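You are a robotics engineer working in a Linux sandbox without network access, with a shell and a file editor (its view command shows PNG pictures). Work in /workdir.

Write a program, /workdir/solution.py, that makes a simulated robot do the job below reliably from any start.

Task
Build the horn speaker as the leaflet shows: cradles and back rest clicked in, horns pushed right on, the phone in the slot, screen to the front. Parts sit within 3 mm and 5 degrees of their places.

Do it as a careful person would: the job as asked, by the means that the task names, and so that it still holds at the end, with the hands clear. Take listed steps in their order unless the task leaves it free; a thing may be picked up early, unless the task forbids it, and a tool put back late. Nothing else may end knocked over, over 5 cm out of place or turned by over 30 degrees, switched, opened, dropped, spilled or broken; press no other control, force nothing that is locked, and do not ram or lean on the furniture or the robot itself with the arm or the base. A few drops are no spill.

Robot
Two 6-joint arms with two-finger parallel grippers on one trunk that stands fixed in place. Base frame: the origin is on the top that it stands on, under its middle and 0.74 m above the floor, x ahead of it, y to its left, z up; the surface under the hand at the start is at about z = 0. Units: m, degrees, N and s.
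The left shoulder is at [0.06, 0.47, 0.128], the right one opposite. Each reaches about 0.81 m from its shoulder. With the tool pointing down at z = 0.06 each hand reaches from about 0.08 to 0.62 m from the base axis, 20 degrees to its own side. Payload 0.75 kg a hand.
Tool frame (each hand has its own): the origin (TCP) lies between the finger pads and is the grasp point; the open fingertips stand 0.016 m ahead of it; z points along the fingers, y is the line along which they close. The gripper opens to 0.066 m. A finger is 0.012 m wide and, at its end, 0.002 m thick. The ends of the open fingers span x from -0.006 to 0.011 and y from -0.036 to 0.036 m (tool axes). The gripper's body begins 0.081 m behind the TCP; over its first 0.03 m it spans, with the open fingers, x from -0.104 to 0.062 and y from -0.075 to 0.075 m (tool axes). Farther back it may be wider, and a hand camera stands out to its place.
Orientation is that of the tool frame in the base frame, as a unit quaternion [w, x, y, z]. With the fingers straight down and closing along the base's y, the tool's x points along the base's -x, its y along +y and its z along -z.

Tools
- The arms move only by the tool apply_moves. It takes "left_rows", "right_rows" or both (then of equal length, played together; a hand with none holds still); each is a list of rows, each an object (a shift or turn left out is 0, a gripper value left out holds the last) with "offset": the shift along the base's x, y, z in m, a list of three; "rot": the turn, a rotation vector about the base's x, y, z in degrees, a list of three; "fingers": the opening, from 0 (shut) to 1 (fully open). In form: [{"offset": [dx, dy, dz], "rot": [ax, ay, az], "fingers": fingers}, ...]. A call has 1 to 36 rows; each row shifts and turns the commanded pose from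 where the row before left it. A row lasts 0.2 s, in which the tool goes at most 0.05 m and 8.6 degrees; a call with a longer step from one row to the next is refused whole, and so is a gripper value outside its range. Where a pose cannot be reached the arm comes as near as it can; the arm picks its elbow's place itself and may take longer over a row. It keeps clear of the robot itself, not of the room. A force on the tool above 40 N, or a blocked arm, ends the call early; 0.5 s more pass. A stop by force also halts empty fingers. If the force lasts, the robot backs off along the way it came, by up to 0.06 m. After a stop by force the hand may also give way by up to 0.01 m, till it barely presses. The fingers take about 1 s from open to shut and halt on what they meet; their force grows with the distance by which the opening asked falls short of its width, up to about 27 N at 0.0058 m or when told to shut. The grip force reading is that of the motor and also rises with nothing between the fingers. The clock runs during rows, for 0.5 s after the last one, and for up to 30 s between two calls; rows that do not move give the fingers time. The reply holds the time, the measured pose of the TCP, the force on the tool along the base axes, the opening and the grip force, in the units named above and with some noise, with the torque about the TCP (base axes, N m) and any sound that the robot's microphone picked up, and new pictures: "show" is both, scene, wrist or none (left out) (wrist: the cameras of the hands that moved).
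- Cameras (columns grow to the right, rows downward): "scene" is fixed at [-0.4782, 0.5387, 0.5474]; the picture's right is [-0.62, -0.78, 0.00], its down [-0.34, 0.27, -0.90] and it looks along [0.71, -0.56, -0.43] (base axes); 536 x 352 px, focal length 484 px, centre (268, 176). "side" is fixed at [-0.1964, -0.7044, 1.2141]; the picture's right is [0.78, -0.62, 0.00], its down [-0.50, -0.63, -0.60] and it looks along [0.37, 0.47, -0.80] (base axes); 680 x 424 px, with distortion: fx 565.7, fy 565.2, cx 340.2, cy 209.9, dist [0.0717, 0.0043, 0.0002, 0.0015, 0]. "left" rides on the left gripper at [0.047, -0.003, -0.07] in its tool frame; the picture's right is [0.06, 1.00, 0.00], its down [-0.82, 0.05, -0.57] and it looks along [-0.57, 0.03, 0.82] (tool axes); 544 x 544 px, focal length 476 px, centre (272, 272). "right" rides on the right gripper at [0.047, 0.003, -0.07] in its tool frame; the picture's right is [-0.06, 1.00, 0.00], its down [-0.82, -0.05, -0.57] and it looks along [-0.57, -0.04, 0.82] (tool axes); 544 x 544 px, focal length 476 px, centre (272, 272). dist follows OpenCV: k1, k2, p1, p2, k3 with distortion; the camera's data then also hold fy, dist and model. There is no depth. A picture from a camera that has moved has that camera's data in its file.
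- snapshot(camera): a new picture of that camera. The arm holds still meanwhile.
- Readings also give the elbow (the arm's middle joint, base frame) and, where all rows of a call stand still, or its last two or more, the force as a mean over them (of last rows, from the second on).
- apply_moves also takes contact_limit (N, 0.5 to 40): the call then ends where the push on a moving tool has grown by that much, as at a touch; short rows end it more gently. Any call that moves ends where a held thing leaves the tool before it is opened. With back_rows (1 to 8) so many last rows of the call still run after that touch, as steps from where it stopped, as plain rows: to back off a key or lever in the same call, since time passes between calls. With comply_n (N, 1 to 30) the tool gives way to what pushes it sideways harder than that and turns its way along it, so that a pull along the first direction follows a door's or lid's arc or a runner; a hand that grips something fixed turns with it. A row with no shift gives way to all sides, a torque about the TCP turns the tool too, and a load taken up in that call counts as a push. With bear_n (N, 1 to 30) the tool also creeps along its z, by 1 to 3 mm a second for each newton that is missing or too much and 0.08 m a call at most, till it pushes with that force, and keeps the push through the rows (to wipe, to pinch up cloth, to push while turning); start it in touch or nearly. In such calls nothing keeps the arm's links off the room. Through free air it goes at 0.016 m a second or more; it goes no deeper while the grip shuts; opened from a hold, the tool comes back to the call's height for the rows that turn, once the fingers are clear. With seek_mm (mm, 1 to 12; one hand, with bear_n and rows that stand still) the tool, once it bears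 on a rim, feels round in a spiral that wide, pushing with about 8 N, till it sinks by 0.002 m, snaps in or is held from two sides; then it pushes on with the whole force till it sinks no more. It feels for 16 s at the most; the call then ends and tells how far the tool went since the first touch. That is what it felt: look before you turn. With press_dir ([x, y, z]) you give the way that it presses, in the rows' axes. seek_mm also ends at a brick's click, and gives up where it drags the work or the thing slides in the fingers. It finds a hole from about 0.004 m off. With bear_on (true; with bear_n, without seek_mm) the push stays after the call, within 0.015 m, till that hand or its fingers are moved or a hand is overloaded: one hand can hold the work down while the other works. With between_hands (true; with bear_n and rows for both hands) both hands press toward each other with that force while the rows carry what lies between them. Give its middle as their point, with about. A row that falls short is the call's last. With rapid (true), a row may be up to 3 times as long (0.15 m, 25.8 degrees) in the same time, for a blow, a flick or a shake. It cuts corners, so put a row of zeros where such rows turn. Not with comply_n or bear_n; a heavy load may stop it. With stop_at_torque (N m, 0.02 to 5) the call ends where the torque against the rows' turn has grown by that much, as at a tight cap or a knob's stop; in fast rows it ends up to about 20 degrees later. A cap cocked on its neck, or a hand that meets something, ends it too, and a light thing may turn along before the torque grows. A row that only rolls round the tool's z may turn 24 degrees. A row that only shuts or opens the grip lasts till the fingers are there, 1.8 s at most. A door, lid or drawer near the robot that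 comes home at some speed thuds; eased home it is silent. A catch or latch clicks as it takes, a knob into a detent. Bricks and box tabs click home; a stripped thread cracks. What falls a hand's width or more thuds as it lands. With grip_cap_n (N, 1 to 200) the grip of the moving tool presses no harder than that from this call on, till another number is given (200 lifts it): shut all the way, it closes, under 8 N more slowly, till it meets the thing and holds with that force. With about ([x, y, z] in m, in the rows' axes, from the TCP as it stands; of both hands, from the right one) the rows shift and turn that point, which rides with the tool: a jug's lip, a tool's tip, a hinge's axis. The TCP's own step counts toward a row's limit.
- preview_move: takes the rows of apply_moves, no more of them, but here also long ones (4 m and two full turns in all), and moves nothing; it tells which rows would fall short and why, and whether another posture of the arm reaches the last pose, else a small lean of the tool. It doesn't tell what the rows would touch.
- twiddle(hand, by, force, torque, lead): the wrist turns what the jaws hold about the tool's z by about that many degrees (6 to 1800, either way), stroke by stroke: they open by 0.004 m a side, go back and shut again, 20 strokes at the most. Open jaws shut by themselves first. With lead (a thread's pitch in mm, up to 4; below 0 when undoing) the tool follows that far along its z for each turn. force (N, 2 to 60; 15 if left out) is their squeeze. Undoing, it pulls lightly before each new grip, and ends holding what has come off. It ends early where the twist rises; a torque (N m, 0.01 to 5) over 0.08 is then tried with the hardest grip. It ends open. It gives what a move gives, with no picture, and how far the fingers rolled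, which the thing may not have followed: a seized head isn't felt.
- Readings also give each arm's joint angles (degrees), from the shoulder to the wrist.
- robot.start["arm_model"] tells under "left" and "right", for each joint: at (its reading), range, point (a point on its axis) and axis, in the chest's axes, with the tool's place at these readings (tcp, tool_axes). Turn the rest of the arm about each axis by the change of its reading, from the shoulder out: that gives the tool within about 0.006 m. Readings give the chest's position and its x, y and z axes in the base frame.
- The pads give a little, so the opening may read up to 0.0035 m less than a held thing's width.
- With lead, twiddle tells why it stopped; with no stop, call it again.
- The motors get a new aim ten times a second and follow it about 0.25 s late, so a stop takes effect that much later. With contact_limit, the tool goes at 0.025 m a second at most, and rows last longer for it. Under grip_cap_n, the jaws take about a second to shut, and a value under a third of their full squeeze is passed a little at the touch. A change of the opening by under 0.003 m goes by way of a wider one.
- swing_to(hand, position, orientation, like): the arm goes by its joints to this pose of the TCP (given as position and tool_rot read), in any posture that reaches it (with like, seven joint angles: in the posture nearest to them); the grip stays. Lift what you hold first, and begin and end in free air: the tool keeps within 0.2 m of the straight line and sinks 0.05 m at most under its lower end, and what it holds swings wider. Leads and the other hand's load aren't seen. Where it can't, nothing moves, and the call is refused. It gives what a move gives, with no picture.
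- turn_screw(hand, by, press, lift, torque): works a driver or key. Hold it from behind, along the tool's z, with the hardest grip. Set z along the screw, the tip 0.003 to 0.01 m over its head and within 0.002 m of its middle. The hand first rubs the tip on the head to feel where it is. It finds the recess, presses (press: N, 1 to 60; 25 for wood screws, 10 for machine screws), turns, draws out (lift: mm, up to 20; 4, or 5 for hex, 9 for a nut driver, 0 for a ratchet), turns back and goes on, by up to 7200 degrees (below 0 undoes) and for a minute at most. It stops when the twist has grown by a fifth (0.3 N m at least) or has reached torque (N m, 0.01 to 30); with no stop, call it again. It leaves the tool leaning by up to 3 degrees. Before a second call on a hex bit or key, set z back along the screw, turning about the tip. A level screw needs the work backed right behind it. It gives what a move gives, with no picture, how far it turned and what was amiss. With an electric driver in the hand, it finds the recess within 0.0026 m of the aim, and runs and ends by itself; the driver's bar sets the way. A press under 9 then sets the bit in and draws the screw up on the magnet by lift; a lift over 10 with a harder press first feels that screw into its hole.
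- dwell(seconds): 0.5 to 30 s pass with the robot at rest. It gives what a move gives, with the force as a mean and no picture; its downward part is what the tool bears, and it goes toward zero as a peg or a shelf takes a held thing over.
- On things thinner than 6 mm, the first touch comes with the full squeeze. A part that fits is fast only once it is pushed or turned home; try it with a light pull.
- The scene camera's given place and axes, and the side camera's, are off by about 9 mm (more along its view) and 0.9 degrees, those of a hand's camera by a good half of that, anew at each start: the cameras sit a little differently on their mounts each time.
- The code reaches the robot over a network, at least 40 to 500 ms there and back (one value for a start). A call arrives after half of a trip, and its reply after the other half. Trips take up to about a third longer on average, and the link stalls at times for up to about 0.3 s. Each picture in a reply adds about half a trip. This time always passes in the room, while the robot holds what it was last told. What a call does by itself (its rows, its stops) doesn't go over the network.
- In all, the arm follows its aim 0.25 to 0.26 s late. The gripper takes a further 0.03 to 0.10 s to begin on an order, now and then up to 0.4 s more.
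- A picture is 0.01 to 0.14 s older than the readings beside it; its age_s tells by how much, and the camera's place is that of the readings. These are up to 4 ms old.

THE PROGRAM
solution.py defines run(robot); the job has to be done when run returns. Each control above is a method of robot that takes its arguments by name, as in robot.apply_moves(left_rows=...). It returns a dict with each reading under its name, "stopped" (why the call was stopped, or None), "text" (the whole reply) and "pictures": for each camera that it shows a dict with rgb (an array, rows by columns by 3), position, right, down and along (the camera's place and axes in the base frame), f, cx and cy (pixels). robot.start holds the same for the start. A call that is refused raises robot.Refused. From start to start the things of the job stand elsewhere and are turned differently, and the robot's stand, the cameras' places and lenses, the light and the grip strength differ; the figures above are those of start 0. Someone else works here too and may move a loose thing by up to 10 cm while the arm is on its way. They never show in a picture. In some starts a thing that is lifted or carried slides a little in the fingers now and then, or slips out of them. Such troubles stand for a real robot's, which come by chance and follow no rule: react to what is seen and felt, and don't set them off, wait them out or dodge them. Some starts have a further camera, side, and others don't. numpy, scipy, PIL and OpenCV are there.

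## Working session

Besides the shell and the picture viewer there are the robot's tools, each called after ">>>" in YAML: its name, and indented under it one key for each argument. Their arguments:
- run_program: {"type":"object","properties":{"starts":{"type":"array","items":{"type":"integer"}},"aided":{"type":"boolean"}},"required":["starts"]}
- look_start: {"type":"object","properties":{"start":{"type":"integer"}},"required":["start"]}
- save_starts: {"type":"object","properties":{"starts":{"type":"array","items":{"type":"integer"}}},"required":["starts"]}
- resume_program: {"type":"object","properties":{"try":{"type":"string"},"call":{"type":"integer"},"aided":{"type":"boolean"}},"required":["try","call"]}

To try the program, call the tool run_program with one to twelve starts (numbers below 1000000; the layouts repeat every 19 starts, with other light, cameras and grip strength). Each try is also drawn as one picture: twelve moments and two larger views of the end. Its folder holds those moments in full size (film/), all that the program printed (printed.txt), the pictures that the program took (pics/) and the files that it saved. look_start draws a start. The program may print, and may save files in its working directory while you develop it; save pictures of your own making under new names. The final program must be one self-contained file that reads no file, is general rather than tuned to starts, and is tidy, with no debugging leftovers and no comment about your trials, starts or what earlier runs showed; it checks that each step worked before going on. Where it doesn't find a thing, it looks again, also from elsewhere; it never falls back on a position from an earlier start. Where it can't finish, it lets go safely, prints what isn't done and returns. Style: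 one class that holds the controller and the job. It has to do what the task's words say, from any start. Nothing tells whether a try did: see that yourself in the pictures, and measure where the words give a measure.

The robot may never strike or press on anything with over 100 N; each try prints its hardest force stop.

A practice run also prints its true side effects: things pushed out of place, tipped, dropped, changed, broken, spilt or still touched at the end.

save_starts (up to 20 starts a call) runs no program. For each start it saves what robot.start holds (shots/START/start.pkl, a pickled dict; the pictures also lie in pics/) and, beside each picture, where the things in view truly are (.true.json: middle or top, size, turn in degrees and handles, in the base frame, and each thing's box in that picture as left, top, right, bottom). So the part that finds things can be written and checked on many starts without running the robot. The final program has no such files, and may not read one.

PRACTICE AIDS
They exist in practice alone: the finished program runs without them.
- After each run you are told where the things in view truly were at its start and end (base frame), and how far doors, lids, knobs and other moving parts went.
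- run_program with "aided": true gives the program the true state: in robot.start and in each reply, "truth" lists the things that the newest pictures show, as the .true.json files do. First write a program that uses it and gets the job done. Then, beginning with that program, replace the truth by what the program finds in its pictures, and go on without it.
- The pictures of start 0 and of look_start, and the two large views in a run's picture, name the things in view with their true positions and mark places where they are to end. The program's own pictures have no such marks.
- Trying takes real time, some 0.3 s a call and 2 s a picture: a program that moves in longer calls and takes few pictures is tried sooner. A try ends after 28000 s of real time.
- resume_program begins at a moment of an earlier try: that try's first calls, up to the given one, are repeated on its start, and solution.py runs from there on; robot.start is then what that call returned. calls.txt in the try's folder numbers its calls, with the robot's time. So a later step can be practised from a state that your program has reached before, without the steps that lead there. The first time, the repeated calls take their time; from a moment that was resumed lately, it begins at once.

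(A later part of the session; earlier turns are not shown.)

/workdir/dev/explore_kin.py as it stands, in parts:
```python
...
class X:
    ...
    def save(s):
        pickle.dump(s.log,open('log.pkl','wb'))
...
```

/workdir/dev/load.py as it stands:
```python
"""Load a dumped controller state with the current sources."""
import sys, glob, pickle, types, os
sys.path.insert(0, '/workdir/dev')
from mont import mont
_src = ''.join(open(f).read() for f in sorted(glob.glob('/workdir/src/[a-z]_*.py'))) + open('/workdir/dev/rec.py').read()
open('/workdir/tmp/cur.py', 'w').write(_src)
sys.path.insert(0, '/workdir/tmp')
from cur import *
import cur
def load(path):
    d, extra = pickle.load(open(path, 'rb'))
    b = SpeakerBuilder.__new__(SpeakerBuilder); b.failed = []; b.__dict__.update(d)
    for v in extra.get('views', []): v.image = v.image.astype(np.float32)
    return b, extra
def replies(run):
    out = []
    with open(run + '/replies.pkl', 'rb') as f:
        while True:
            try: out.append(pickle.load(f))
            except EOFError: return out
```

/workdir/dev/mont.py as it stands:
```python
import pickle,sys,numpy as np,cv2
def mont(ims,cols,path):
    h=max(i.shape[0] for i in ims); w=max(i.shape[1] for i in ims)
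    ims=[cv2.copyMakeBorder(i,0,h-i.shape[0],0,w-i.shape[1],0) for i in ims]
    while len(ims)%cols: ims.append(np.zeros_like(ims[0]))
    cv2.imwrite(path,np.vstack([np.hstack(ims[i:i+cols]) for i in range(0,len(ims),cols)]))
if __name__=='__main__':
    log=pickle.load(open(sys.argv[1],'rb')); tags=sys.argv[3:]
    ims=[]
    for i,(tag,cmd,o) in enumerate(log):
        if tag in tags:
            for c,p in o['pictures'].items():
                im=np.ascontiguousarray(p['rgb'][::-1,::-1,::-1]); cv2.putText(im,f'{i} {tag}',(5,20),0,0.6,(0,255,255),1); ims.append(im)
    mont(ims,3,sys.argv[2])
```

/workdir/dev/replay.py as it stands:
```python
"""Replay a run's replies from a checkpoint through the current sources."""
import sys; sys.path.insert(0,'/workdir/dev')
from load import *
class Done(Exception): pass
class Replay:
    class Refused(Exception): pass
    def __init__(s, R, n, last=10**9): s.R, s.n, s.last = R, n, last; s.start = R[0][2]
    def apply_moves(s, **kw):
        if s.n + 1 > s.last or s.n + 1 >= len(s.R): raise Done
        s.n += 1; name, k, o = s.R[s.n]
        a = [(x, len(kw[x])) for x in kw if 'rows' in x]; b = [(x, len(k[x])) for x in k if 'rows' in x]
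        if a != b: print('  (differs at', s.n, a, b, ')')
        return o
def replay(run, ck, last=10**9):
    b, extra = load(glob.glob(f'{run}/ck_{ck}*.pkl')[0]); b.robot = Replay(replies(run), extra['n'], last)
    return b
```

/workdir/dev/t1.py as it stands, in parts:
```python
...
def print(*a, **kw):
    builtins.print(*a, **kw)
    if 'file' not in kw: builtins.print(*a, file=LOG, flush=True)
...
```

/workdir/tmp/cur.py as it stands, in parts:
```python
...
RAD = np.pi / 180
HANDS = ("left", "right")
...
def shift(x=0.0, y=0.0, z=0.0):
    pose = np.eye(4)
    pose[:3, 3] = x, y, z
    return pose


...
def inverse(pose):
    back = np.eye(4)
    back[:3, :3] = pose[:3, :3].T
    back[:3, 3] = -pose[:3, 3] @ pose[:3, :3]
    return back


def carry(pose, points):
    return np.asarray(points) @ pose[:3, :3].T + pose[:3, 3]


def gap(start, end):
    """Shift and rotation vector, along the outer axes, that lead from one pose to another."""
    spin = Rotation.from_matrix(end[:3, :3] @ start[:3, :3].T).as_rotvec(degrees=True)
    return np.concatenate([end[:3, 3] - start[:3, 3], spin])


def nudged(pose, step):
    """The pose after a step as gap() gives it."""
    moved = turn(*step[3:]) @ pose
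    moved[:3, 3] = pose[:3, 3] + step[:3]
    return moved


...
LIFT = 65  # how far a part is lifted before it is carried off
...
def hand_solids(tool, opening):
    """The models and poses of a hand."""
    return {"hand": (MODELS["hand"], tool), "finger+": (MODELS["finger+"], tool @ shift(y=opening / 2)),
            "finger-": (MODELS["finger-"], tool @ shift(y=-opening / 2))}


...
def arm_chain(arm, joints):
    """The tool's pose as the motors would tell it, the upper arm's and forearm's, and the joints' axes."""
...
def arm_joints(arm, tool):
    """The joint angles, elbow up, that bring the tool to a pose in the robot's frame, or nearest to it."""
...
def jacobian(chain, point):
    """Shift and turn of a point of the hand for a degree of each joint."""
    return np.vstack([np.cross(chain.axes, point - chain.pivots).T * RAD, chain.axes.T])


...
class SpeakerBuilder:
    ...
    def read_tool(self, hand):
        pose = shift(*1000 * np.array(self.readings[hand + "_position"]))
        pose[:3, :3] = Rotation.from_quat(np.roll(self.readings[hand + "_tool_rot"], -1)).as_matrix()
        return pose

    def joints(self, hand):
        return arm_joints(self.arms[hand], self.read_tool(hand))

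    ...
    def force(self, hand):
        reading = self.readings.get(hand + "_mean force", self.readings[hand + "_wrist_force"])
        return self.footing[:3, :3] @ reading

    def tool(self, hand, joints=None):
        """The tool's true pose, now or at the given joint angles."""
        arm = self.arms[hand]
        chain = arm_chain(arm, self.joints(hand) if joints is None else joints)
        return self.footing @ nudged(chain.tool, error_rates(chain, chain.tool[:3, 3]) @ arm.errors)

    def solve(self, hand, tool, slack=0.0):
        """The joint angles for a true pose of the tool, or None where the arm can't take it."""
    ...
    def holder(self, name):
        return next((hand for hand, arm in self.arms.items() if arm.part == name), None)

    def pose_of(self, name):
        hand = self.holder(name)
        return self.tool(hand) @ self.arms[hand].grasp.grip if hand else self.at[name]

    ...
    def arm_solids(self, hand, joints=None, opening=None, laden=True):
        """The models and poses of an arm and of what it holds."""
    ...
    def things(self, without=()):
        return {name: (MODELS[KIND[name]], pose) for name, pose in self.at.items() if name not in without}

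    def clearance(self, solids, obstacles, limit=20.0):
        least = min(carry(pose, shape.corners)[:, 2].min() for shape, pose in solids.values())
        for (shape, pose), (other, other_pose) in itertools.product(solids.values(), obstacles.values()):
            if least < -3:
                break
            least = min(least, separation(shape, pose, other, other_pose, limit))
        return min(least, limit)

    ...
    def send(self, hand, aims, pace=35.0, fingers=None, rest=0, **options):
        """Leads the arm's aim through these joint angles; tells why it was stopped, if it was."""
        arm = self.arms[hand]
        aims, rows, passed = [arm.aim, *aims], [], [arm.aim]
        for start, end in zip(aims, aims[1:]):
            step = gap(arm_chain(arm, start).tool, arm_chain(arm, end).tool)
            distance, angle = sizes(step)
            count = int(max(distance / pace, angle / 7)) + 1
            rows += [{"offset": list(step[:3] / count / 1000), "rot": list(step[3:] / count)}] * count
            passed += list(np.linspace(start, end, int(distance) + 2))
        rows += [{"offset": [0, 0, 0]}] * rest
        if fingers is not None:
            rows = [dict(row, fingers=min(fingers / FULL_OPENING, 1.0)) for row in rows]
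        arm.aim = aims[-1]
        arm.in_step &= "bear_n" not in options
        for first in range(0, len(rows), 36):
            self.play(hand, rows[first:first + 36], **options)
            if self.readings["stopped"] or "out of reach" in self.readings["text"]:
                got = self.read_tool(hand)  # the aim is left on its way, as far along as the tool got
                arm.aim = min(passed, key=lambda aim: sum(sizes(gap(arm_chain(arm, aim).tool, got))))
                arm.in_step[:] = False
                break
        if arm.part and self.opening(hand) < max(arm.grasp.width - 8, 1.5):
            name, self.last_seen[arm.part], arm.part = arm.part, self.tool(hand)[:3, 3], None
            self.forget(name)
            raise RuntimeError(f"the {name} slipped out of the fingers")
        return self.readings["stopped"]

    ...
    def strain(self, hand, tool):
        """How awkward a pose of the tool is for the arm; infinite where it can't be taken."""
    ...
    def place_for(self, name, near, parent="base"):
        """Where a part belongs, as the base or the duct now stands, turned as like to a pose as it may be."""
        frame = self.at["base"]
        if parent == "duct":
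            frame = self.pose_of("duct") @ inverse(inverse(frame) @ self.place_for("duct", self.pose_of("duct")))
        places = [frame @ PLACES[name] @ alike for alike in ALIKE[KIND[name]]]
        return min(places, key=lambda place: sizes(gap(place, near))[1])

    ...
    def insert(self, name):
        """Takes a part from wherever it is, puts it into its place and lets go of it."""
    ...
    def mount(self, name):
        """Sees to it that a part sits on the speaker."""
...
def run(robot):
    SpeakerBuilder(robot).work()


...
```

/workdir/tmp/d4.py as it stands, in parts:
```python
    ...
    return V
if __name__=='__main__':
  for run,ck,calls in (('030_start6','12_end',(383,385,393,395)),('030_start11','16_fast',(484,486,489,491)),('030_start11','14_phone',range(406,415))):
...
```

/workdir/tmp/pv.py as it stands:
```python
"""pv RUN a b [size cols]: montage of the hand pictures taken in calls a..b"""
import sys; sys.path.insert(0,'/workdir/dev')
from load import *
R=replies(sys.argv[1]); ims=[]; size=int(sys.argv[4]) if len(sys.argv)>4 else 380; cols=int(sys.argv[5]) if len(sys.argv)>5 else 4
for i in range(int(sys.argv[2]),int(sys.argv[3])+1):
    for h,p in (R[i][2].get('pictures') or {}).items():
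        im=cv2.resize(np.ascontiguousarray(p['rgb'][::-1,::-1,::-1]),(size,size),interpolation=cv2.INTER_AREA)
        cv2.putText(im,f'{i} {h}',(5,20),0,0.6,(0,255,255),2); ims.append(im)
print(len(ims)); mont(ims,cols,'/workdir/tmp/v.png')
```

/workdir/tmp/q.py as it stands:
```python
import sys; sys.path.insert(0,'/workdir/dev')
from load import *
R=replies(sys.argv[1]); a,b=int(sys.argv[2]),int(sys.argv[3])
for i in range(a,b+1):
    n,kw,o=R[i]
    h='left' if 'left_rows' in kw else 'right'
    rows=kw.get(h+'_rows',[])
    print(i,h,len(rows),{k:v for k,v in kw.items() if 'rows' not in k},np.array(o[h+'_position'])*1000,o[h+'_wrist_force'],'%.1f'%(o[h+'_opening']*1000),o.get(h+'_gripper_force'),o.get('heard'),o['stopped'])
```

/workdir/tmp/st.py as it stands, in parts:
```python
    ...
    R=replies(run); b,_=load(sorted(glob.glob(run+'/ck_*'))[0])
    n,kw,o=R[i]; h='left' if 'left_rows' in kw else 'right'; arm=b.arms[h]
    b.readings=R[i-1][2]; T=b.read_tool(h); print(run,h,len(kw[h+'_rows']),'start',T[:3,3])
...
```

View /workdir/tmp/v.png

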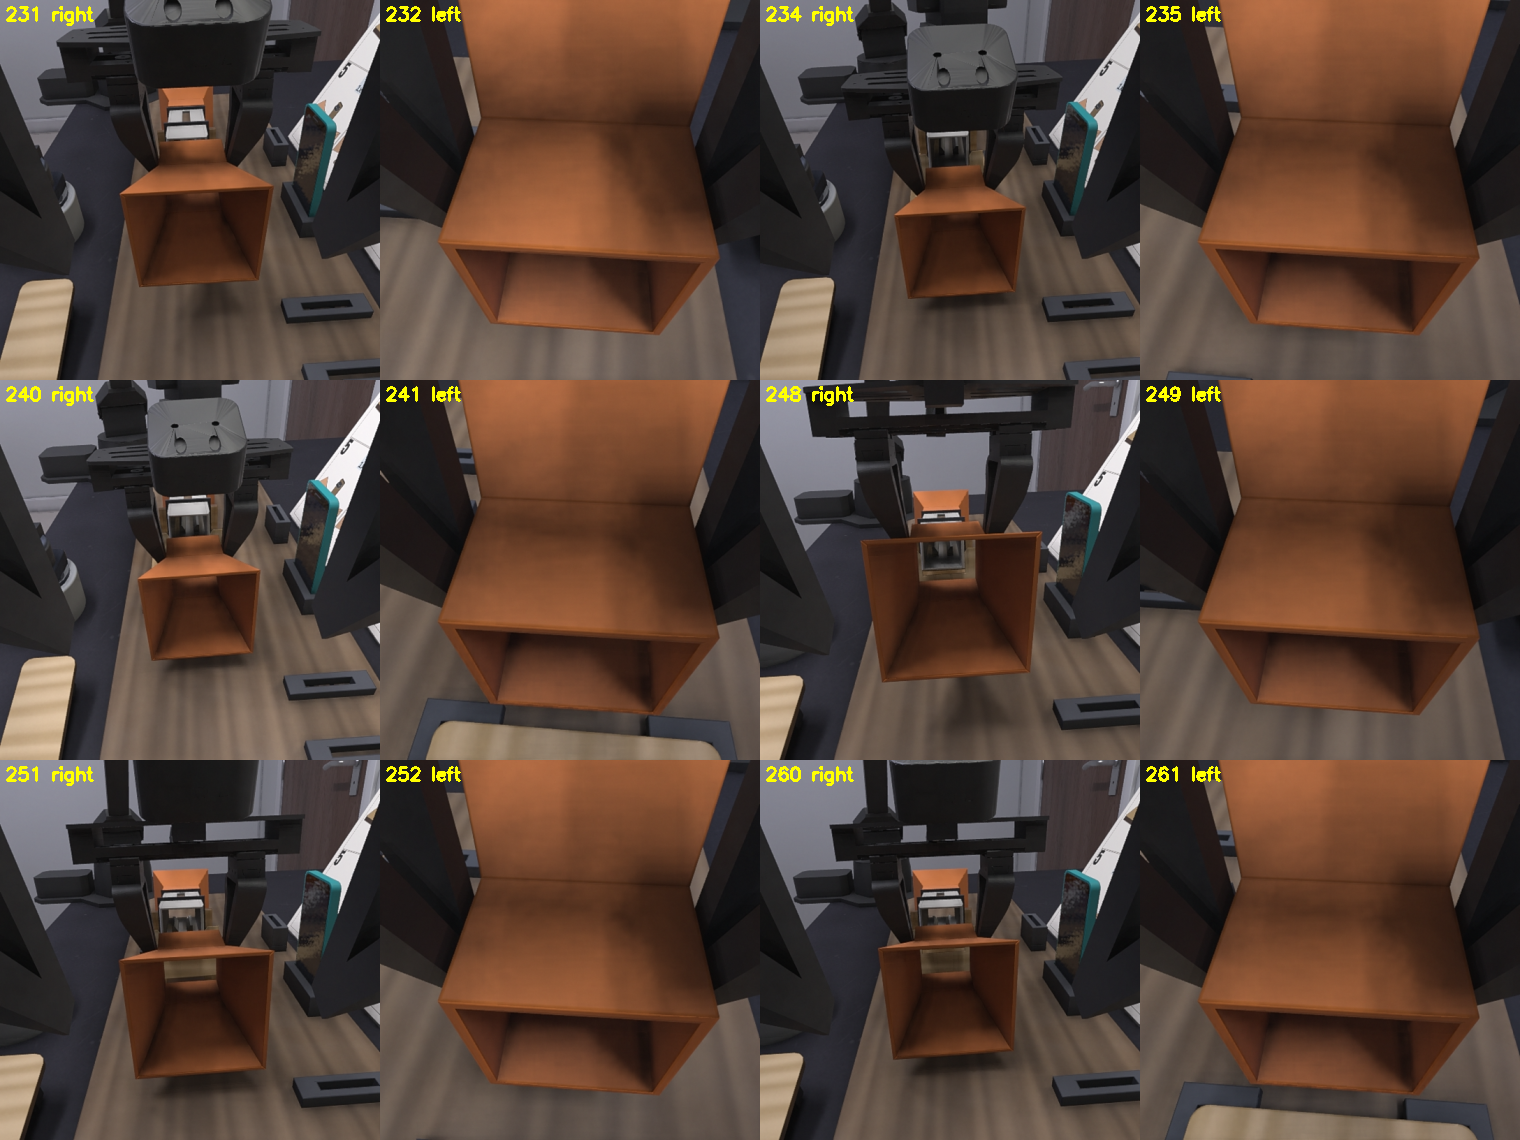

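```bash
cd /workdir; python3 tmp/pv.py runs/035_start39 192 227 380 4; python3 tmp/q.py runs/035_start39 192 213 | cut -c1-150
```

```text
9
192 right 1 {'show': 'wrist'} [170.3 -47.7 154.1] [-0.1, -0.2, 0.4] 66.2 0.0 None None
193 left 1 {'show': 'wrist'} [182.1 113.   81.9] [0.3, 3.2, -1.0] 49.3 28.9 None None
194 left 3 {} [181.7 112.1  82.3] [-0.2, 1.2, -1.3] 49.3 28.6 None None
195 left 3 {} [181.5 111.4  82. ] [-0.3, 2.0, -0.8] 66.0 0.1 snap None
196 left 8 {} [182.3 108.7 135. ] [0.6, 0.7, -2.3] 66.0 0.0 None None
197 left 1 {'show': 'wrist'} [182.3 108.6 135.4] [0.2, 0.4, -2.8] 66.0 0.1 None None
198 right 1 {'show': 'wrist'} [170.1 -47.7 153.9] [-0.2, -0.7, -0.5] 66.2 0.1 None None
199 left 16 {} [229.  357.1 253.8] [1.4, -1.2, 1.8] 66.0 0.0 None None
200 right 17 {} [ 200.2 -220.7  125.1] [1.0, 1.8, 0.4] 66.2 0.2 None None
201 right 1 {'show': 'wrist'} [ 200.2 -221.   125. ] [0.5, 2.2, -0.3] 66.2 0.0 None None
202 right 3 {} [ 200.1 -221.4  124.8] [0.5, 1.4, -0.6] 66.2 0.1 None None
203 right 4 {} [ 200.3 -222.2  100.5] [-0.1, 0.3, 0.6] 66.2 0.0 None None
204 right 5 {'contact_limit': 10} [ 199.4 -222.6   67.9] [-0.6, 0.9, 0.5] 66.2 0.1 None None
205 right 1 {} [ 201.  -222.4   66.5] [0.6, 1.4, 1.1] 66.2 0.1 None None
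206 right 3 {} [ 201.  -222.8   65.7] [0.4, 1.3, 5.2] 49.1 28.6 None None
207 right 10 {} [ 200.9 -222.7  130.9] [0.4, -0.2, -2.3] 49.1 28.8 None None
208 right 14 {} [195.2 -76.1 144.5] [2.4, -7.5, 5.9] 49.2 28.8 pop None
209 right 5 {'contact_limit': 10} [196.1 -75.8 117.6] [0.2, -2.5, 3.0] 49.3 28.9 None stopped in row 5 (right hand): the force on the tool changed by 
210 left 13 {} [168.2 152.4 162.7] [0.1, -0.5, 1.2] 66.0 0.1 snap None
211 left 1 {'show': 'wrist'} [167.9 152.2 162.2] [0.0, 0.8, 0.3] 66.0 0.1 None None
212 right 1 {'show': 'wrist'} [196.7 -75.5 118.2] [0.3, -1.4, 0.4] 49.2 28.1 None None
213 left 12 {} [229.9 356.6 254.8] [-0.5, -0.3, -0.5] 66.0 0.0 None None
```

View /workdir/tmp/v.png

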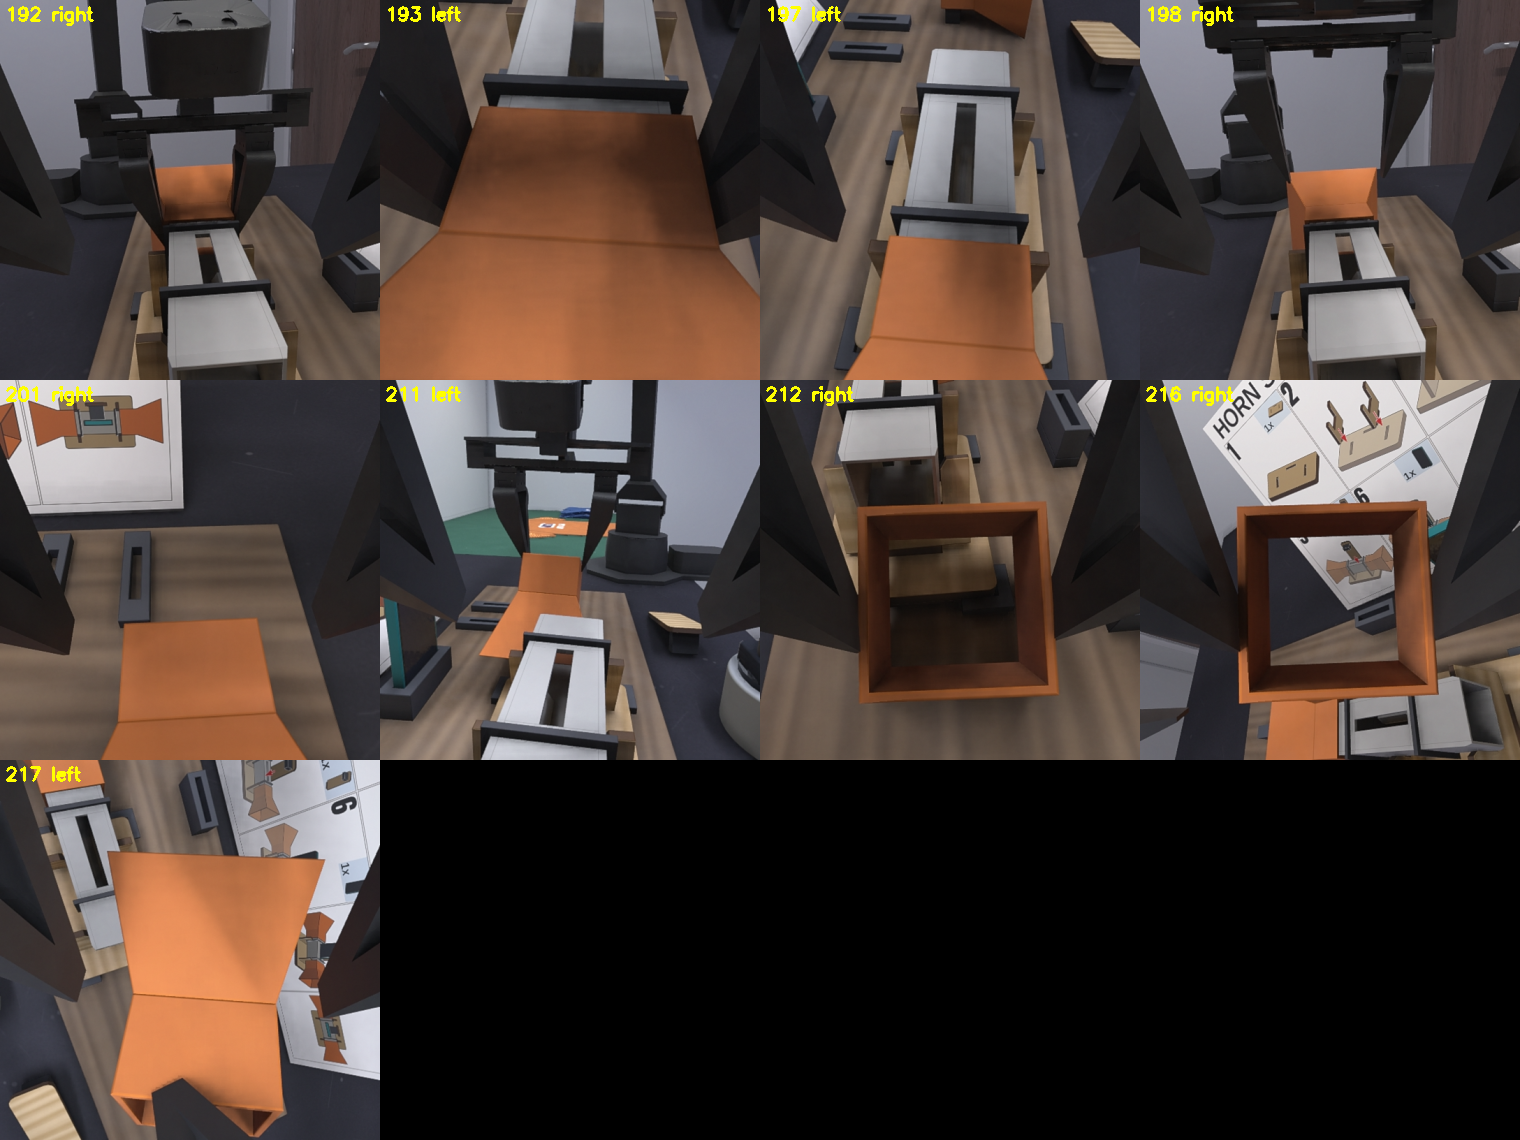

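```bash
cd /workdir; for s in 20 41 46 44; do echo "== $s"; grep -n -B4 -A3 "Trying again" runs/035_start$s/notes.txt | cut -c1-170 | head -34; done; python3 tmp/hs.py 035 2>&1 | cut -c1-50 | tail -1; grep -h "result" runs/035_start4[0-6]/notes.txt | awk '{print $2}' | sort -n | head -5 | tr '\n' ' '; grep -c lined runs/035_start*/notes.txt | tr '\n' ' '
```

```text
== 20
63-   result 0.88 [ 1.46  1.43 -1.42 -2.75 -0.07 -0.98] t 533 clicks 0
64-   ==== checkpoint 06_right_horn call 193 t 533
65-   right horn right right cost 0.3 1.1 [26.  0.  0.] [ 0.  0. -1.] 66.0 [26.  0.  0.] [ 0.  0. -1.] 66.0
66-   pick 0.20 18 [  5.63 -19.91   0.89   1.73   1.53  -0.84]
67:Trying again: the right horn isn't where it was.
68-   ==== checkpoint 07_right_horn call 196 t 545
69-   hunt right horn [ -11.4  -195.73   43.05] [-0.21  0.98  0.  ] 0.69 2.78 1038
70-   right horn right right cost 0.5 1.1 [26. -0.  0.] [ 0. -1.  0.] 66.0 [26. -0.  0.] [ 0. -1.  0.] 66.0
--
117-   result 0.74 [-0.1   0.23 -0.56  0.11  0.28 -0.04] t 937 clicks 3
118-   ==== checkpoint 10_phone call 364 t 937
119-   phone left left cost 0.3 0.3 [ 0. -0. 98.] [ 0.   -0.17 -0.98] 28.0 [ 0. -0. 98.] [ 0.   -0.17 -0.98] 28.0
120-   pick 0.81 84 [-3.51 -0.87 -1.84  0.54  1.67 -0.32]
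121:Trying again: the left hand can't get to where it is needed.
122-   ==== checkpoint 11_phone call 372 t 962
123-   phone right right cost 0.3 0.5 [ 0.  0. 98.] [ 0.    0.17 -0.98] 28.0 [ 0.  0. 98.] [ 0.    0.17 -0.98] 28.0
124-   pick 0.75 82 [ 4.24  3.77  0.45  0.11 -2.06  0.14]
== 41
80-      right cradle [-0.   -0.03 -0.02  0.15  0.    0.07] 
81-      duct [-0.38  0.1   0.09 -0.    0.    0.07] 
82-      left horn [ 0.13  1.56 -1.28 -2.52 -0.01 -0.26] 
83-      right horn [-0.84 -0.25 -0.67  1.01 -0.09  0.05]
84:Trying again: the fingers missed the right horn.
85-   ==== checkpoint 07_fast call 244 t 617
86-   inspect 1 
87-      left cradle [-0.03 -0.01  0.02  0.17  0.09  0.32] 
== 46
58-   result 0.84 [-1.3   0.79 -1.39 -2.54 -0.02  0.42] t 434 clicks 1
59-   ==== checkpoint 05_right_horn call 162 t 434
60-   right horn right right cost 0.2 1.2 [26.  0.  0.] [ 0.  0. -1.] 66.0 [26.  0.  0.] [ 0.  0. -1.] 66.0
61-   pick 0.15 11 [ -2.55 -21.33  -1.39  -0.41   1.2   -1.86]
62:Trying again: the right horn isn't where it was.
63-   ==== checkpoint 06_right_horn call 165 t 448
64-   hunt right horn [   1.04 -215.78   43.15] [-0.21  0.98 -0.  ] 0.66 2.70 998
65-   right horn right right cost 0.5 1.1 [26. -0.  0.] [ 0. -1.  0.] 64.0 [26. -0.  0.] [ 0. -1.  0.] 66.0
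--
81-   on 0.5 [ 0.01 -3.74  1.37 -1.1   0.21 -0.76] [-0.76 -0.29 68.76] [-0.68 -9.81 -0.94] 1
82-   SHORT 217 : row 5 (row 5: the arm would meet the other arm; short by 0.003 m and 0.0 degrees)
83-   result 0.94 [ 2.1  -3.66 -0.45  1.97  0.34 -0.36] t 573 clicks 1
84-   ==== checkpoint 07_fast call 219 t 573
85:Trying again: the right arm finds no free way.
86-   ==== checkpoint 08_fast call 221 t 586
87-   inspect 1 
88-      left cradle [-0.09  0.03  0.06  0.08  0.03  0.14] 
== 44
8-   ==== checkpoint 01_left_cradle call 26 t 69
9-   left cradle right right cost 1.2 3.0 [ 0.  0. 17.] [-0.17  0.   -0.98] 26.0 [ 0.  0. 17.] [-0.17  0.   -0.98] 26.0
10-   pick 0.72 79 [ 1.13  0.08 -0.81  0.14 -1.28 -0.01]
11-   present 0.77 366 [-0.37 -0.21 -0.96  0.    1.16  0.13] [0.93 0.79 0.81]
12:Trying again: the left cradle has slid too far in the fingers.
13-   ==== checkpoint 02_left_cradle call 46 t 154
14-   ==== checkpoint 03_aside call 46 t 154
15-   set down [-130. -215.    2.] [0. 0. 1.] 3.3
16-   hunt left cradle [-129.19 -214.4    30.63] [ 0. -0.  1.] 0.90 0.99 1087
17:Trying again: the left cradle had to be laid aside first.
18-   ==== checkpoint 04_left_cradle call 62 t 216
19-   left cradle left left cost 0.9 2.2 [ 0.  0. 17.] [-0.34  0.   -0.94] 26.0 [ 0.  0. 17.] [-0.34  0.   -0.94] 26.0
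20-   pick 0.81 134 [ 0.49  0.34 -0.25  0.1   0.06 -0.1 ]
21-   present 0.86 442 [-0.06 -0.02 -0.05  0.08 -0.01 -0.19] [0.9  0.84 1.  ]
22:Trying again: the left cradle has slid too far in the fingers.
23-   ==== checkpoint 05_left_cradle call 81 t 275
24-   ==== checkpoint 06_aside call 81 t 275
25-   set down [-130.  170.    2.] [0. 0. 1.] 4.4
26-   hunt left cradle [-129.18  172.9    30.46] [-0. -0.  1.] 0.88 0.75 822
27:Trying again: the left cradle had to be laid aside first.
28-   ==== checkpoint 07_left_cradle call 96 t 330
29-   left cradle left left cost 0.2 0.4 [ 0.  0. 17.] [ 0.  0. -1.] 26.0 [ 0.  0. 17.] [ 0.  0. -1.] 26.0
30-   pick 0.96 112 [ 0.27 -0.06 -0.18 -0.11 -0.04  0.13]
035_start46 r   z [0.2] x [0.8] | lag [0.1 2.7 8. 
0.69 0.70 0.73 0.74 0.74 runs/035_start20/notes.txt:4 runs/035_start28/notes.txt:4 runs/035_start30/notes.txt:2 runs/035_start38/notes.txt:5 runs/035_start39/notes.txt:8 runs/035_start40/notes.txt:5 runs/035_start41/notes.txt:5 runs/035_start42/notes.txt:5 runs/035_start43/notes.txt:4 runs/035_start44/notes.txt:5 runs/035_start45/notes.txt:7 runs/035_start46/notes.txt:5 
```

```bash
cd /workdir; cat src/f_finding.py; grep -n "def stances" -A22 src/b_vision.py
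```

```text
    # ----------------------------------------------------------------------------------- finding

    def lookouts(self, hand):
        """Pictures, one after another, of the table on a hand's side."""
        for focus, yaw, lean, distance in (((130, 250, 30), -20, -15, 330), ((130, 90, 40), -35, -10, 310),
                                           ((60, 200, 30), -110, -25, 330), ((60, 340, 30), -10, -25, 330),
                                           ((-70, 150, 20), -130, -20, 320), ((230, 330, 20), -30, -15, 300)):
            side = SIDE[hand]
            view = self.look_at(hand, np.array(focus) * (1, side, 1), side * yaw, lean, distance)
            if view:
                self.measure([view])
                yield view

    def find_leaflet(self, views):
        """Finds the standing leaflet, which the arms have to keep clear of."""
        shape, doubt = MODELS["leaflet"], spread((10, 20, 0.01), (0.01, 0.01, 4))

        def best_fit(poses, radii):
            fits = [self.fit(views, {"leaflet": pose}, {"leaflet": doubt}, radii, cameras=False) for pose in poses]
            return max((found["leaflet"] for found in fits), key=lambda found: found.count)

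        del self.at["leaflet"]
        maps = [colour_map(view, self.scene(view)) for view in views]
        grid = pose_grid(np.arange(220, 381, 15), np.arange(-250, 251, 25), about_z=np.arange(-32, 33, 4))
        found = best_fit(evolve(maps, shape, grid, self.random, spread((12, 15, 0), (0, 0, 3)), 4, 24), (20, 14, 10, 7, 5, 3))
        if found.share < 0.45:
            scores = colour_scores(maps, shape, grid, 600)
            found = best_fit([found.pose, *grid[np.argsort(-scores)[:60:4]]], (30, 20, 14, 10, 7, 5, 3))
        self.at["leaflet"] = best_fit([found.pose @ shift(y=y) for y in range(-90, 91, 15)], (14, 7, 3)).pose

    def phone_marks(self, views, pose):
        """How often the phone's lens and earpiece are seen where a pose has them, less how often they are missed."""
        votes = 0
        for view, (spot, reach, sign) in itertools.product(views, PHONE_MARKS):
            seen = inverse(view.pose) @ pose
            line = carry(seen, spot + np.outer(np.linspace(-reach, reach, 9), (0, 0, 1)))
            pixels, distance = project(view, line), np.linalg.norm(line[4])
            facing = -np.sign(spot[0]) * seen[:3, 0] @ line[4] / distance
            if (facing > distance / 900 and ((pixels > 0) & (pixels < view.size)).all()
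                    and (cast(view, pixels, self.scene(view, {"phone": pose}))[0] > line[:, 2] - 2).all()):
                light = sign * np.log(sample(view.image, pixels).mean(1) + 8)
                votes += np.clip((light[2:7].max() - max(light[0], light[-1])) / 0.2 - 1, -1, 1)
        return votes

    def judge(self, views, maps, name, poses):
        """Of these poses of a part and their look-alikes, the one that the pictures bear out best."""
        shape = MODELS[KIND[name]]

        def tried(pose):
            found = self.fit(views, {name: pose}, {name: spread(8, 8)}, radii=(10, 7, 5, 3, 2), cameras=False)[name]
            found.colour = colour_scores(maps, shape, found.pose[None], 600)[0]
            found.sure = found.share > 0.55 and found.count > 100 and found.colour > 0.05
            found.merit = max(found.colour, 0.01) * found.share ** 2 * (carry(found.pose, shape.corners)[:, 2].min() > -4)
            if name == "phone":
                found.merit *= 1.3 ** (self.phone_marks(views, found.pose) + found.pose[2, 2])
            return found

        best = max(map(tried, poses), key=lambda found: found.merit)
        return max([best, *(tried(best.pose @ flip) for flip in FLIPS[KIND[name]][1:])], key=lambda found: found.merit)

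    def recognise(self, views, name, shunned=()):
        """Searches pictures for a part in any stance, anywhere but at the shunned points."""
        shape = MODELS[KIND[name]]
        self.at.pop(name, None)
        maps = [colour_map(view, self.scene(view)) for view in views]
        poses = proposals(maps, shape, self.random)
        for point in shunned:
            far = np.linalg.norm(poses[:, :3, :3] @ shape.middle + poses[:, :3, 3] - point, axis=1) > 60
            poses = poses[far] if far.any() else poses
        return self.judge(views, maps, name, evolve(maps, shape, poses, self.random, spread(12, 15), 7, 30))

    def look_round(self, point, distance, subject):
        """Pictures of a point from two sides, by the hand that is nearer to it."""
        hand = "left" if carry(inverse(self.footing), point)[1] > 0 else "right"
        self.park(OTHER[hand])
        away = point - carry(self.footing, self.arms[hand].shoulder)
        yaw = np.arctan2(away[1], away[0]) / RAD
        views = [self.look_at(hand, point, yaw + change, -5, distance, subject=subject) for change in (-45, 45)]
        views = [view for view in views if view]
        if views:
            self.measure(views)
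        return views

    def hunt(self, name, views=()):
        """Finds a part that isn't where it was thought to be: near there first, then all over the table."""
        views, shape, shunned = list(views), MODELS[KIND[name]], []
        self.forget(name)
        if not views:
            views = self.look_round(np.r_[self.last_seen[name][:2], 25], 330, [])
        further = itertools.chain(*map(self.lookouts, HANDS[::1 if self.last_seen[name][1] > 0 else -1]))
        while True:
            found = self.recognise(views, name, shunned) if views else None
            if found and found.colour > 0.05:
                self.at[name] = found.pose
                close = self.look_round(carry(found.pose, shape.middle), 230, [name])
                views = views[-8:] + close
                found = self.recognise(views, name, shunned)
                self.note("hunt", name, carry(found.pose, shape.middle), found.pose[2, :3], "%.2f %.2f" % (found.share, found.colour), found.count)
                if found.sure and close:
                    self.at[name] = found.pose
                    return
                if found.share < 0.35:
                    shunned.append(carry(found.pose, shape.middle))
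            more = list(itertools.islice(further, 2))
            if not more:
                raise RuntimeError(f"the {name} is nowhere to be seen")
            views = views[-8:] + more

    def take_stock(self):
        """Finds out where everything is."""
        views = self.survey()
        self.at["leaflet"] = shift(270)
        for hand in HANDS:
            self.park(OTHER[hand])
            views += itertools.islice(self.lookouts(hand), 3 if hand == "left" else 2)
        self.find_leaflet(views)
        missing = ["duct"]
        for name, pose in HOLDERS.items():
            found = self.fit(views, {name: pose}, {name: RESTING}, cameras=False)[name]
            self.note("stock", name, "%.2f" % found.share, gap(pose, found.pose))
            self.at[name] = found.pose
            if found.share < 0.5:
                missing.append(name)
                self.forget(name)
        for name in missing:
            found = self.recognise(views, name)
            self.note("found", name, carry(found.pose, MODELS[KIND[name]].middle), found.pose[2, :3], "%.2f %.2f" % (found.share, found.colour), found.count)
            if found.sure:
                self.at[name] = found.pose
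            else:
                self.hunt(name, views)

192:def stances(shape):
193-    """The turns in which a solid can rest on a level surface."""
194-    hull = ConvexHull(shape.corners)
195-    triangles = shape.corners[hull.simplices]
196-    areas = np.linalg.norm(np.cross(*(triangles[:, 1:] - triangles[:, :1]).transpose(1, 0, 2)), axis=1) / 2
197-    normals = []
198-    for normal in hull.equations[np.argsort(-areas)[:(areas > 80).sum()], :3]:
199-        if all(normal @ other < 0.98 for other in normals):
200-            normals.append(normal)
201-    return np.array([Rotation.align_vectors([(0, 0, -1)], [normal])[0].as_matrix() for normal in normals])
202-
203-
204-def proposals(maps, shape, random, count=6000):
205-    """Poses of a solid that cover places where the pictures show its colour unexplained."""
206-    points = random.uniform((-200, -500, 2), (370, 500, 70), (150000, 3))
207-    main = np.bincount(shape.skin[:, 6].astype(int)).argmax()
208-    evidence = np.zeros(len(points))
209-    for colours in maps:
210-        found, shown = colours_at(colours, carry(inverse(colours.view.pose), points))
211-        evidence += shown * (found[:, 3] - np.minimum(*(misfit(found[:, :3], expected_tone(main, np.float32(up)))
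212-                                                        for up in (0, 1))))
213-    weights = np.clip(evidence, 0.01, None) ** 3
214-    points = points[random.choice(len(points), count, p=weights / weights.sum())]
```

```bash
cd /workdir; cat > tmp/d44.py <<'EOF'
import sys; sys.path.insert(0,'/workdir/dev')
from replay import *
for ck in ('01','04'):
    b=replay('runs/035_start44',ck); b.note=lambda *a:None
    try: b.mount('left cradle')
    except RuntimeError as e: print(e)
    name='left cradle'; hand=b.holder(name); g=b.arms[hand].grasp
    place=b.place_for(name,b.pose_of(name)); tool=place@inverse(g.grip)
    print(g.cost,b.strain(hand,tool),[b.solve(hand,p,slack=30) for p in (tool,tool@shift(z=-55),shift(z=LIFT)@tool)])
    print({k:round(b.clearance(hand_solids(tool,9),{k:v},8),1) for k,v in b.things([name]).items()})
    print({k:round(b.clearance(b.arm_solids(hand,b.solve(hand,tool@shift(z=-55),slack=30),14,laden=False),{k:v},8),1) for k,v in b.things([name]).items()})
b=replay('runs/035_start20','10'); b.note=lambda *a:None
og=b.glide
def glide(hand,tool,*a,**k):
    r=og(hand,tool,*a,**k); print('glide',b.robot.n,gap(tool,b.tool(hand)),'joints',b.joints(hand)[:3],'want',b.solve(hand,tool,slack=10)[:3],'aim',b.arms[hand].aim[:3],b.force(hand),r); return r
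b.glide=glide
try: b.mount('phone')
except RuntimeError as e: print(e)
EOF
python3 tmp/d44.py; python3 tmp/pv.py runs/035_start20 364 376 500 3
```

```text
the left cradle has slid too far in the fingers
2.5 1.262462040337954 [array([  81.32,   63.1 ,   32.2 ,   -7.93,   82.76, -101.64]), array([  82.15,   62.27,   23.39,   -7.89,   92.4 , -102.33]), array([  81.28,   63.47,   19.06,   -7.9 ,   95.37, -103.68])]
{'board': 8, 'base': np.float64(-0.2), 'right cradle': 8, 'left horn': 8, 'right horn': 8, 'back rest': 8, 'phone': 8, 'stand': 8, 'leaflet': 8, 'duct': 8}
{'board': 8, 'base': 8, 'right cradle': 8, 'left horn': 8, 'right horn': 8, 'back rest': 8, 'phone': 8, 'stand': 8, 'leaflet': 8, 'duct': 8}
the left cradle has slid too far in the fingers
2.5 1.0620146813492348 [array([-81.54,  25.61, 100.58,  21.82,  53.45, -97.69]), array([-84.27,  20.11,  96.95,  19.59,  62.76, -96.15]), array([-81.55,  19.38,  95.19,  19.19,  64.19, -92.61])]
{'board': 8, 'base': np.float64(-1.5), 'right cradle': 8, 'left horn': 8, 'right horn': 8, 'back rest': 8, 'phone': 8, 'stand': 8, 'leaflet': 8, 'duct': 8}
{'board': 8, 'base': 8, 'right cradle': 8, 'left horn': 8, 'right horn': 8, 'back rest': 8, 'phone': 8, 'stand': 8, 'leaflet': 8, 'duct': 8}
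glide 369 [ 1.88  0.33 -4.14  0.23  0.84  0.25] joints [-61.3   44.56  45.85] want [-61.73  43.87  46.25] aim [-61.99  44.92  46.42] [-1.4  -0.31  0.6 ] None
glide 370 [ 1.88 -0.45 -5.21  0.4   0.51  0.2 ] joints [-61.48  44.73  45.73] want [-61.73  43.87  46.25] aim [-61.87  43.22  46.62] [ 2.62 -3.38  0.8 ] None
glide 371 [ 0.52 -0.15  1.4  -0.25  0.45  0.2 ] joints [-61.74  43.11  46.36] want [-61.97  43.03  46.73] aim [-62.12  42.37  46.92] [ 2.63 -5.48  1.1 ] None
the left hand can't get to where it is needed
3
```

```bash
cd /workdir; cat > tmp/band.py <<'EOF'
import sys; sys.path.insert(0,'/workdir/dev')
from load import *
from multiprocessing import Pool
def one(run):
    R=replies(run); b,_=load(sorted(glob.glob(run+'/ck_01*'))[0]); out=[]
    b.readings=R[0][2]; cmd={h:b.read_tool(h) for h in HANDS}; seg={h:0 for h in HANDS}; last={h:b.joints(h) for h in HANDS}; lc={h:b.joints(h) for h in HANDS}
    tl={h:0 for h in HANDS}
    for i,(n,kw,o) in enumerate(R[1:],1):
        h='left' if 'left_rows' in kw else 'right'; before=b.joints(h); b.readings=o
        prev=cmd[h]; cs=[]
        for r in kw[h+'_rows']:
            cmd[h]=nudged(cmd[h],np.r_[1000*np.array(r.get('offset',[0,0,0])),r.get('rot',[0,0,0])]); cs.append(arm_joints(b.arms[h],cmd[h]))
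        if o['stopped'] or 'bear_n' in kw or 'out of reach' in o['text']:
            cmd[h]=b.read_tool(h); seg[h]+=1; lc[h]=b.joints(h); continue
        j=b.joints(h); c=cs[-1]
        reach=np.linalg.norm((arm_chain(b.arms[h],j).pivots[4]-b.arms[h].shoulder)[:2])
        back=cs[-3] if len(cs)>2 else lc[h]
        out.append(np.r_[int(run.split('start')[1])*2+(h=='right'),seg[h],i,reach,len(cs),j,c-j,c-back,j-before,c-lc[h]]); lc[h]=c
    return np.array(out)
if __name__=='__main__':
    runs=sorted(glob.glob('runs/03[45]_start*'))
    with Pool(6) as p: A=p.map(one,runs)
    for k,a in enumerate(A): a[:,0]=a[:,0]%2+2*k
    np.save('tmp/band.npy',np.vstack(A))
EOF
python3 tmp/band.py; python3 - <<'EOF'
import numpy as np
np.set_printoptions(suppress=True,linewidth=170,precision=2)
A=np.load('/workdir/tmp/band.npy'); A0=A[A[:,1]==0]; print(len(A),len(A0))
for jn,name in ((0,'waist'),(1,'shoulder'),(2,'elbow')):
    print(name)
    lag=A0[:,11+jn]; lastmove=A0[:,17+jn]; moved=A0[:,23+jn]
    for lo,hi in ((0,200),(200,280),(280,360),(360,430),(430,480),(480,600)):
        s=''
        for sg in (1,-1):
            m=(A0[:,3]>lo)&(A0[:,3]<=hi)&(sg*lastmove>0.5)&(sg*moved>1.5)
            s+='  %+d: n %3d lag %5.2f sd %.2f'%(sg,m.sum(),lag[m].mean() if m.any() else 0,lag[m].std() if m.any() else 0)
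        print('  ',lo,hi,s)
EOF
```

```text
9484 2520
waist
   0 200   +1: n  38 lag -0.46 sd 0.83  -1: n  19 lag  0.16 sd 0.31
   200 280   +1: n 102 lag -0.61 sd 0.61  -1: n  54 lag -0.38 sd 0.80
   280 360   +1: n  47 lag -0.05 sd 0.41  -1: n  71 lag -0.75 sd 0.35
   360 430   +1: n  50 lag  0.04 sd 0.36  -1: n  66 lag -0.68 sd 0.26
   430 480   +1: n  30 lag  0.05 sd 0.24  -1: n  34 lag -0.63 sd 0.19
   480 600   +1: n  19 lag  0.62 sd 0.31  -1: n   6 lag -0.37 sd 0.35
shoulder
   0 200   +1: n  18 lag  1.90 sd 0.47  -1: n  57 lag  0.05 sd 0.53
   200 280   +1: n  46 lag  1.17 sd 0.70  -1: n 126 lag -0.27 sd 0.43
   280 360   +1: n 121 lag  0.82 sd 0.64  -1: n  73 lag -0.31 sd 0.61
   360 430   +1: n 123 lag  0.34 sd 0.51  -1: n  51 lag -1.04 sd 0.53
   430 480   +1: n  56 lag  0.08 sd 0.72  -1: n  17 lag -0.82 sd 0.42
   480 600   +1: n  56 lag -0.15 sd 0.92  -1: n  19 lag -1.93 sd 0.57
elbow
   0 200   +1: n  78 lag  0.80 sd 0.69  -1: n  12 lag -0.06 sd 0.60
   200 280   +1: n 119 lag  1.01 sd 0.66  -1: n  37 lag  0.25 sd 0.68
   280 360   +1: n 140 lag  0.32 sd 0.84  -1: n  72 lag -0.33 sd 0.70
   360 430   +1: n  73 lag  0.58 sd 1.09  -1: n 123 lag -0.12 sd 0.68
   430 480   +1: n  46 lag  0.21 sd 0.65  -1: n  79 lag  0.01 sd 0.97
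   480 600   +1: n  50 lag  0.54 sd 0.97  -1: n  52 lag  0.16 sd 1.70
```

```bash
cd /workdir; cat > tmp/band2.py <<'EOF'
import sys; sys.path.insert(0,'/workdir/dev')
from load import *
import scipy.sparse as sp
from scipy.sparse.linalg import lsqr
A=np.load('tmp/band.npy'); b,_=load('runs/035_start20/ck_01_left_cradle.pkl'); arm=b.arms['left']
def loadof(j):
    chain=arm_chain(arm,j)
    weights = ((carry(chain.upper, (150, 0, 0)), 8, 2), (carry(chain.fore, (150, 0, 0)), 8, 3),(carry(chain.tool, (0, 0, -120)), 9, 6))
    return sum(-n * jacobian(chain, p)[2] / RAD / 1000 * (np.arange(6) < be) for p, n, be in weights)
L=np.array([loadof(a[5:11]) for a in A]); print('load range',L.min(0),L.max(0))
seg=np.unique(A[:,:2],axis=0,return_inverse=True)[1].ravel()
for jn in range(6):
    lag=A[:,11+jn]; lm=A[:,17+jn]; mv=A[:,23+jn]
    for label,m in (('long',(np.abs(mv)>4)&(lm*mv>0)&(np.abs(lm)>.3)),('short',(np.abs(mv)>.5)&(np.abs(mv)<=4)&(lm*mv>0)&(np.abs(lm)>.2))):
        m=m&(np.abs(lag)<6)
        sg=np.sign(mv[m]); X=np.c_[L[m,jn],sg,sg*np.abs(L[m,jn]),np.clip(lm[m],-8,8)]; y=lag[m]; s=seg[m]
        keep=np.bincount(s)[s]>2; X,y,s=X[keep],y[keep],s[keep]; w=np.ones(len(y))
        for it in range(4):
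            mean=lambda v:(np.bincount(s,w*v)/np.maximum(np.bincount(s,w),1e-9))[s]
            Xc=np.array([x-mean(x) for x in X.T]).T; yc=y-mean(y)
            c=np.linalg.lstsq(Xc*w[:,None]**.5,yc*w**.5,rcond=None)[0]; r=yc-Xc@c; w=1/(1+(r/.5)**2)
        print(jn,label,len(y),'load,sign,sign*load,speed',c.round(3),'mad*1.5 %.2f'%(1.5*np.median(np.abs(r))),'raw %.2f'%(1.5*np.median(np.abs(yc))))
EOF
python3 tmp/band2.py
```

```text
Traceback (most recent call last):
  File "/workdir/tmp/band2.py", line 5, in <module>
    A=np.load('tmp/band.npy'); b,_=load('runs/035_start20/ck_01_left_cradle.pkl'); arm=b.arms['left']
                                   ~~~~^^^^^^^^^^^^^^^^^^^^^^^^^^^^^^^^^^^^^^^^^^
  File "/workdir/dev/load.py", line 11, in load
    d, extra = pickle.load(open(path, 'rb'))
                           ~~~~^^^^^^^^^^^^
FileNotFoundError: [Errno 2] No such file or directory: 'runs/035_start20/ck_01_left_cradle.pkl'
```

```bash
cd /workdir; sed -i 's#runs/035_start20/ck_01_left_cradle#runs/035_start44/ck_01_left_cradle#' tmp/band2.py; python3 tmp/band2.py
```

```text
load range [ 0.   -0.15  2.78 -0.5  -0.47 -0.  ] [0.   9.88 4.44 0.48 0.49 0.  ]
0 long 1944 load,sign,sign*load,speed [ 0.   -0.01 -0.    0.07] mad*1.5 0.39 raw 0.43
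0 short 408 load,sign,sign*load,speed [0.   0.35 0.   0.02] mad*1.5 0.24 raw 0.47
1 long 2195 load,sign,sign*load,speed [-0.18  0.7  -0.04  0.01] mad*1.5 0.44 raw 0.63
1 short 1467 load,sign,sign*load,speed [-0.19  0.53  0.02  0.07] mad*1.5 0.26 raw 0.62
2 long 2444 load,sign,sign*load,speed [ 0.56  0.84 -0.14  0.04] mad*1.5 0.57 raw 0.77
2 short 1493 load,sign,sign*load,speed [ 0.37 -0.01  0.11  0.05] mad*1.5 0.30 raw 0.53
3 long 1651 load,sign,sign*load,speed [ 0.83  0.17  2.03 -0.02] mad*1.5 0.48 raw 0.57
3 short 725 load,sign,sign*load,speed [ 0.07  0.09 -0.18  0.17] mad*1.5 0.42 raw 0.46
4 long 2866 load,sign,sign*load,speed [-0.26  0.11 -0.62  0.04] mad*1.5 0.52 raw 0.57
4 short 1120 load,sign,sign*load,speed [-1.18  0.03 -0.34  0.07] mad*1.5 0.31 raw 0.35
5 long 2147 load,sign,sign*load,speed [-0.    0.2   0.    0.01] mad*1.5 0.56 raw 0.62
5 short 799 load,sign,sign*load,speed [-0.    0.19 -0.    0.23] mad*1.5 0.55 raw 0.59
```

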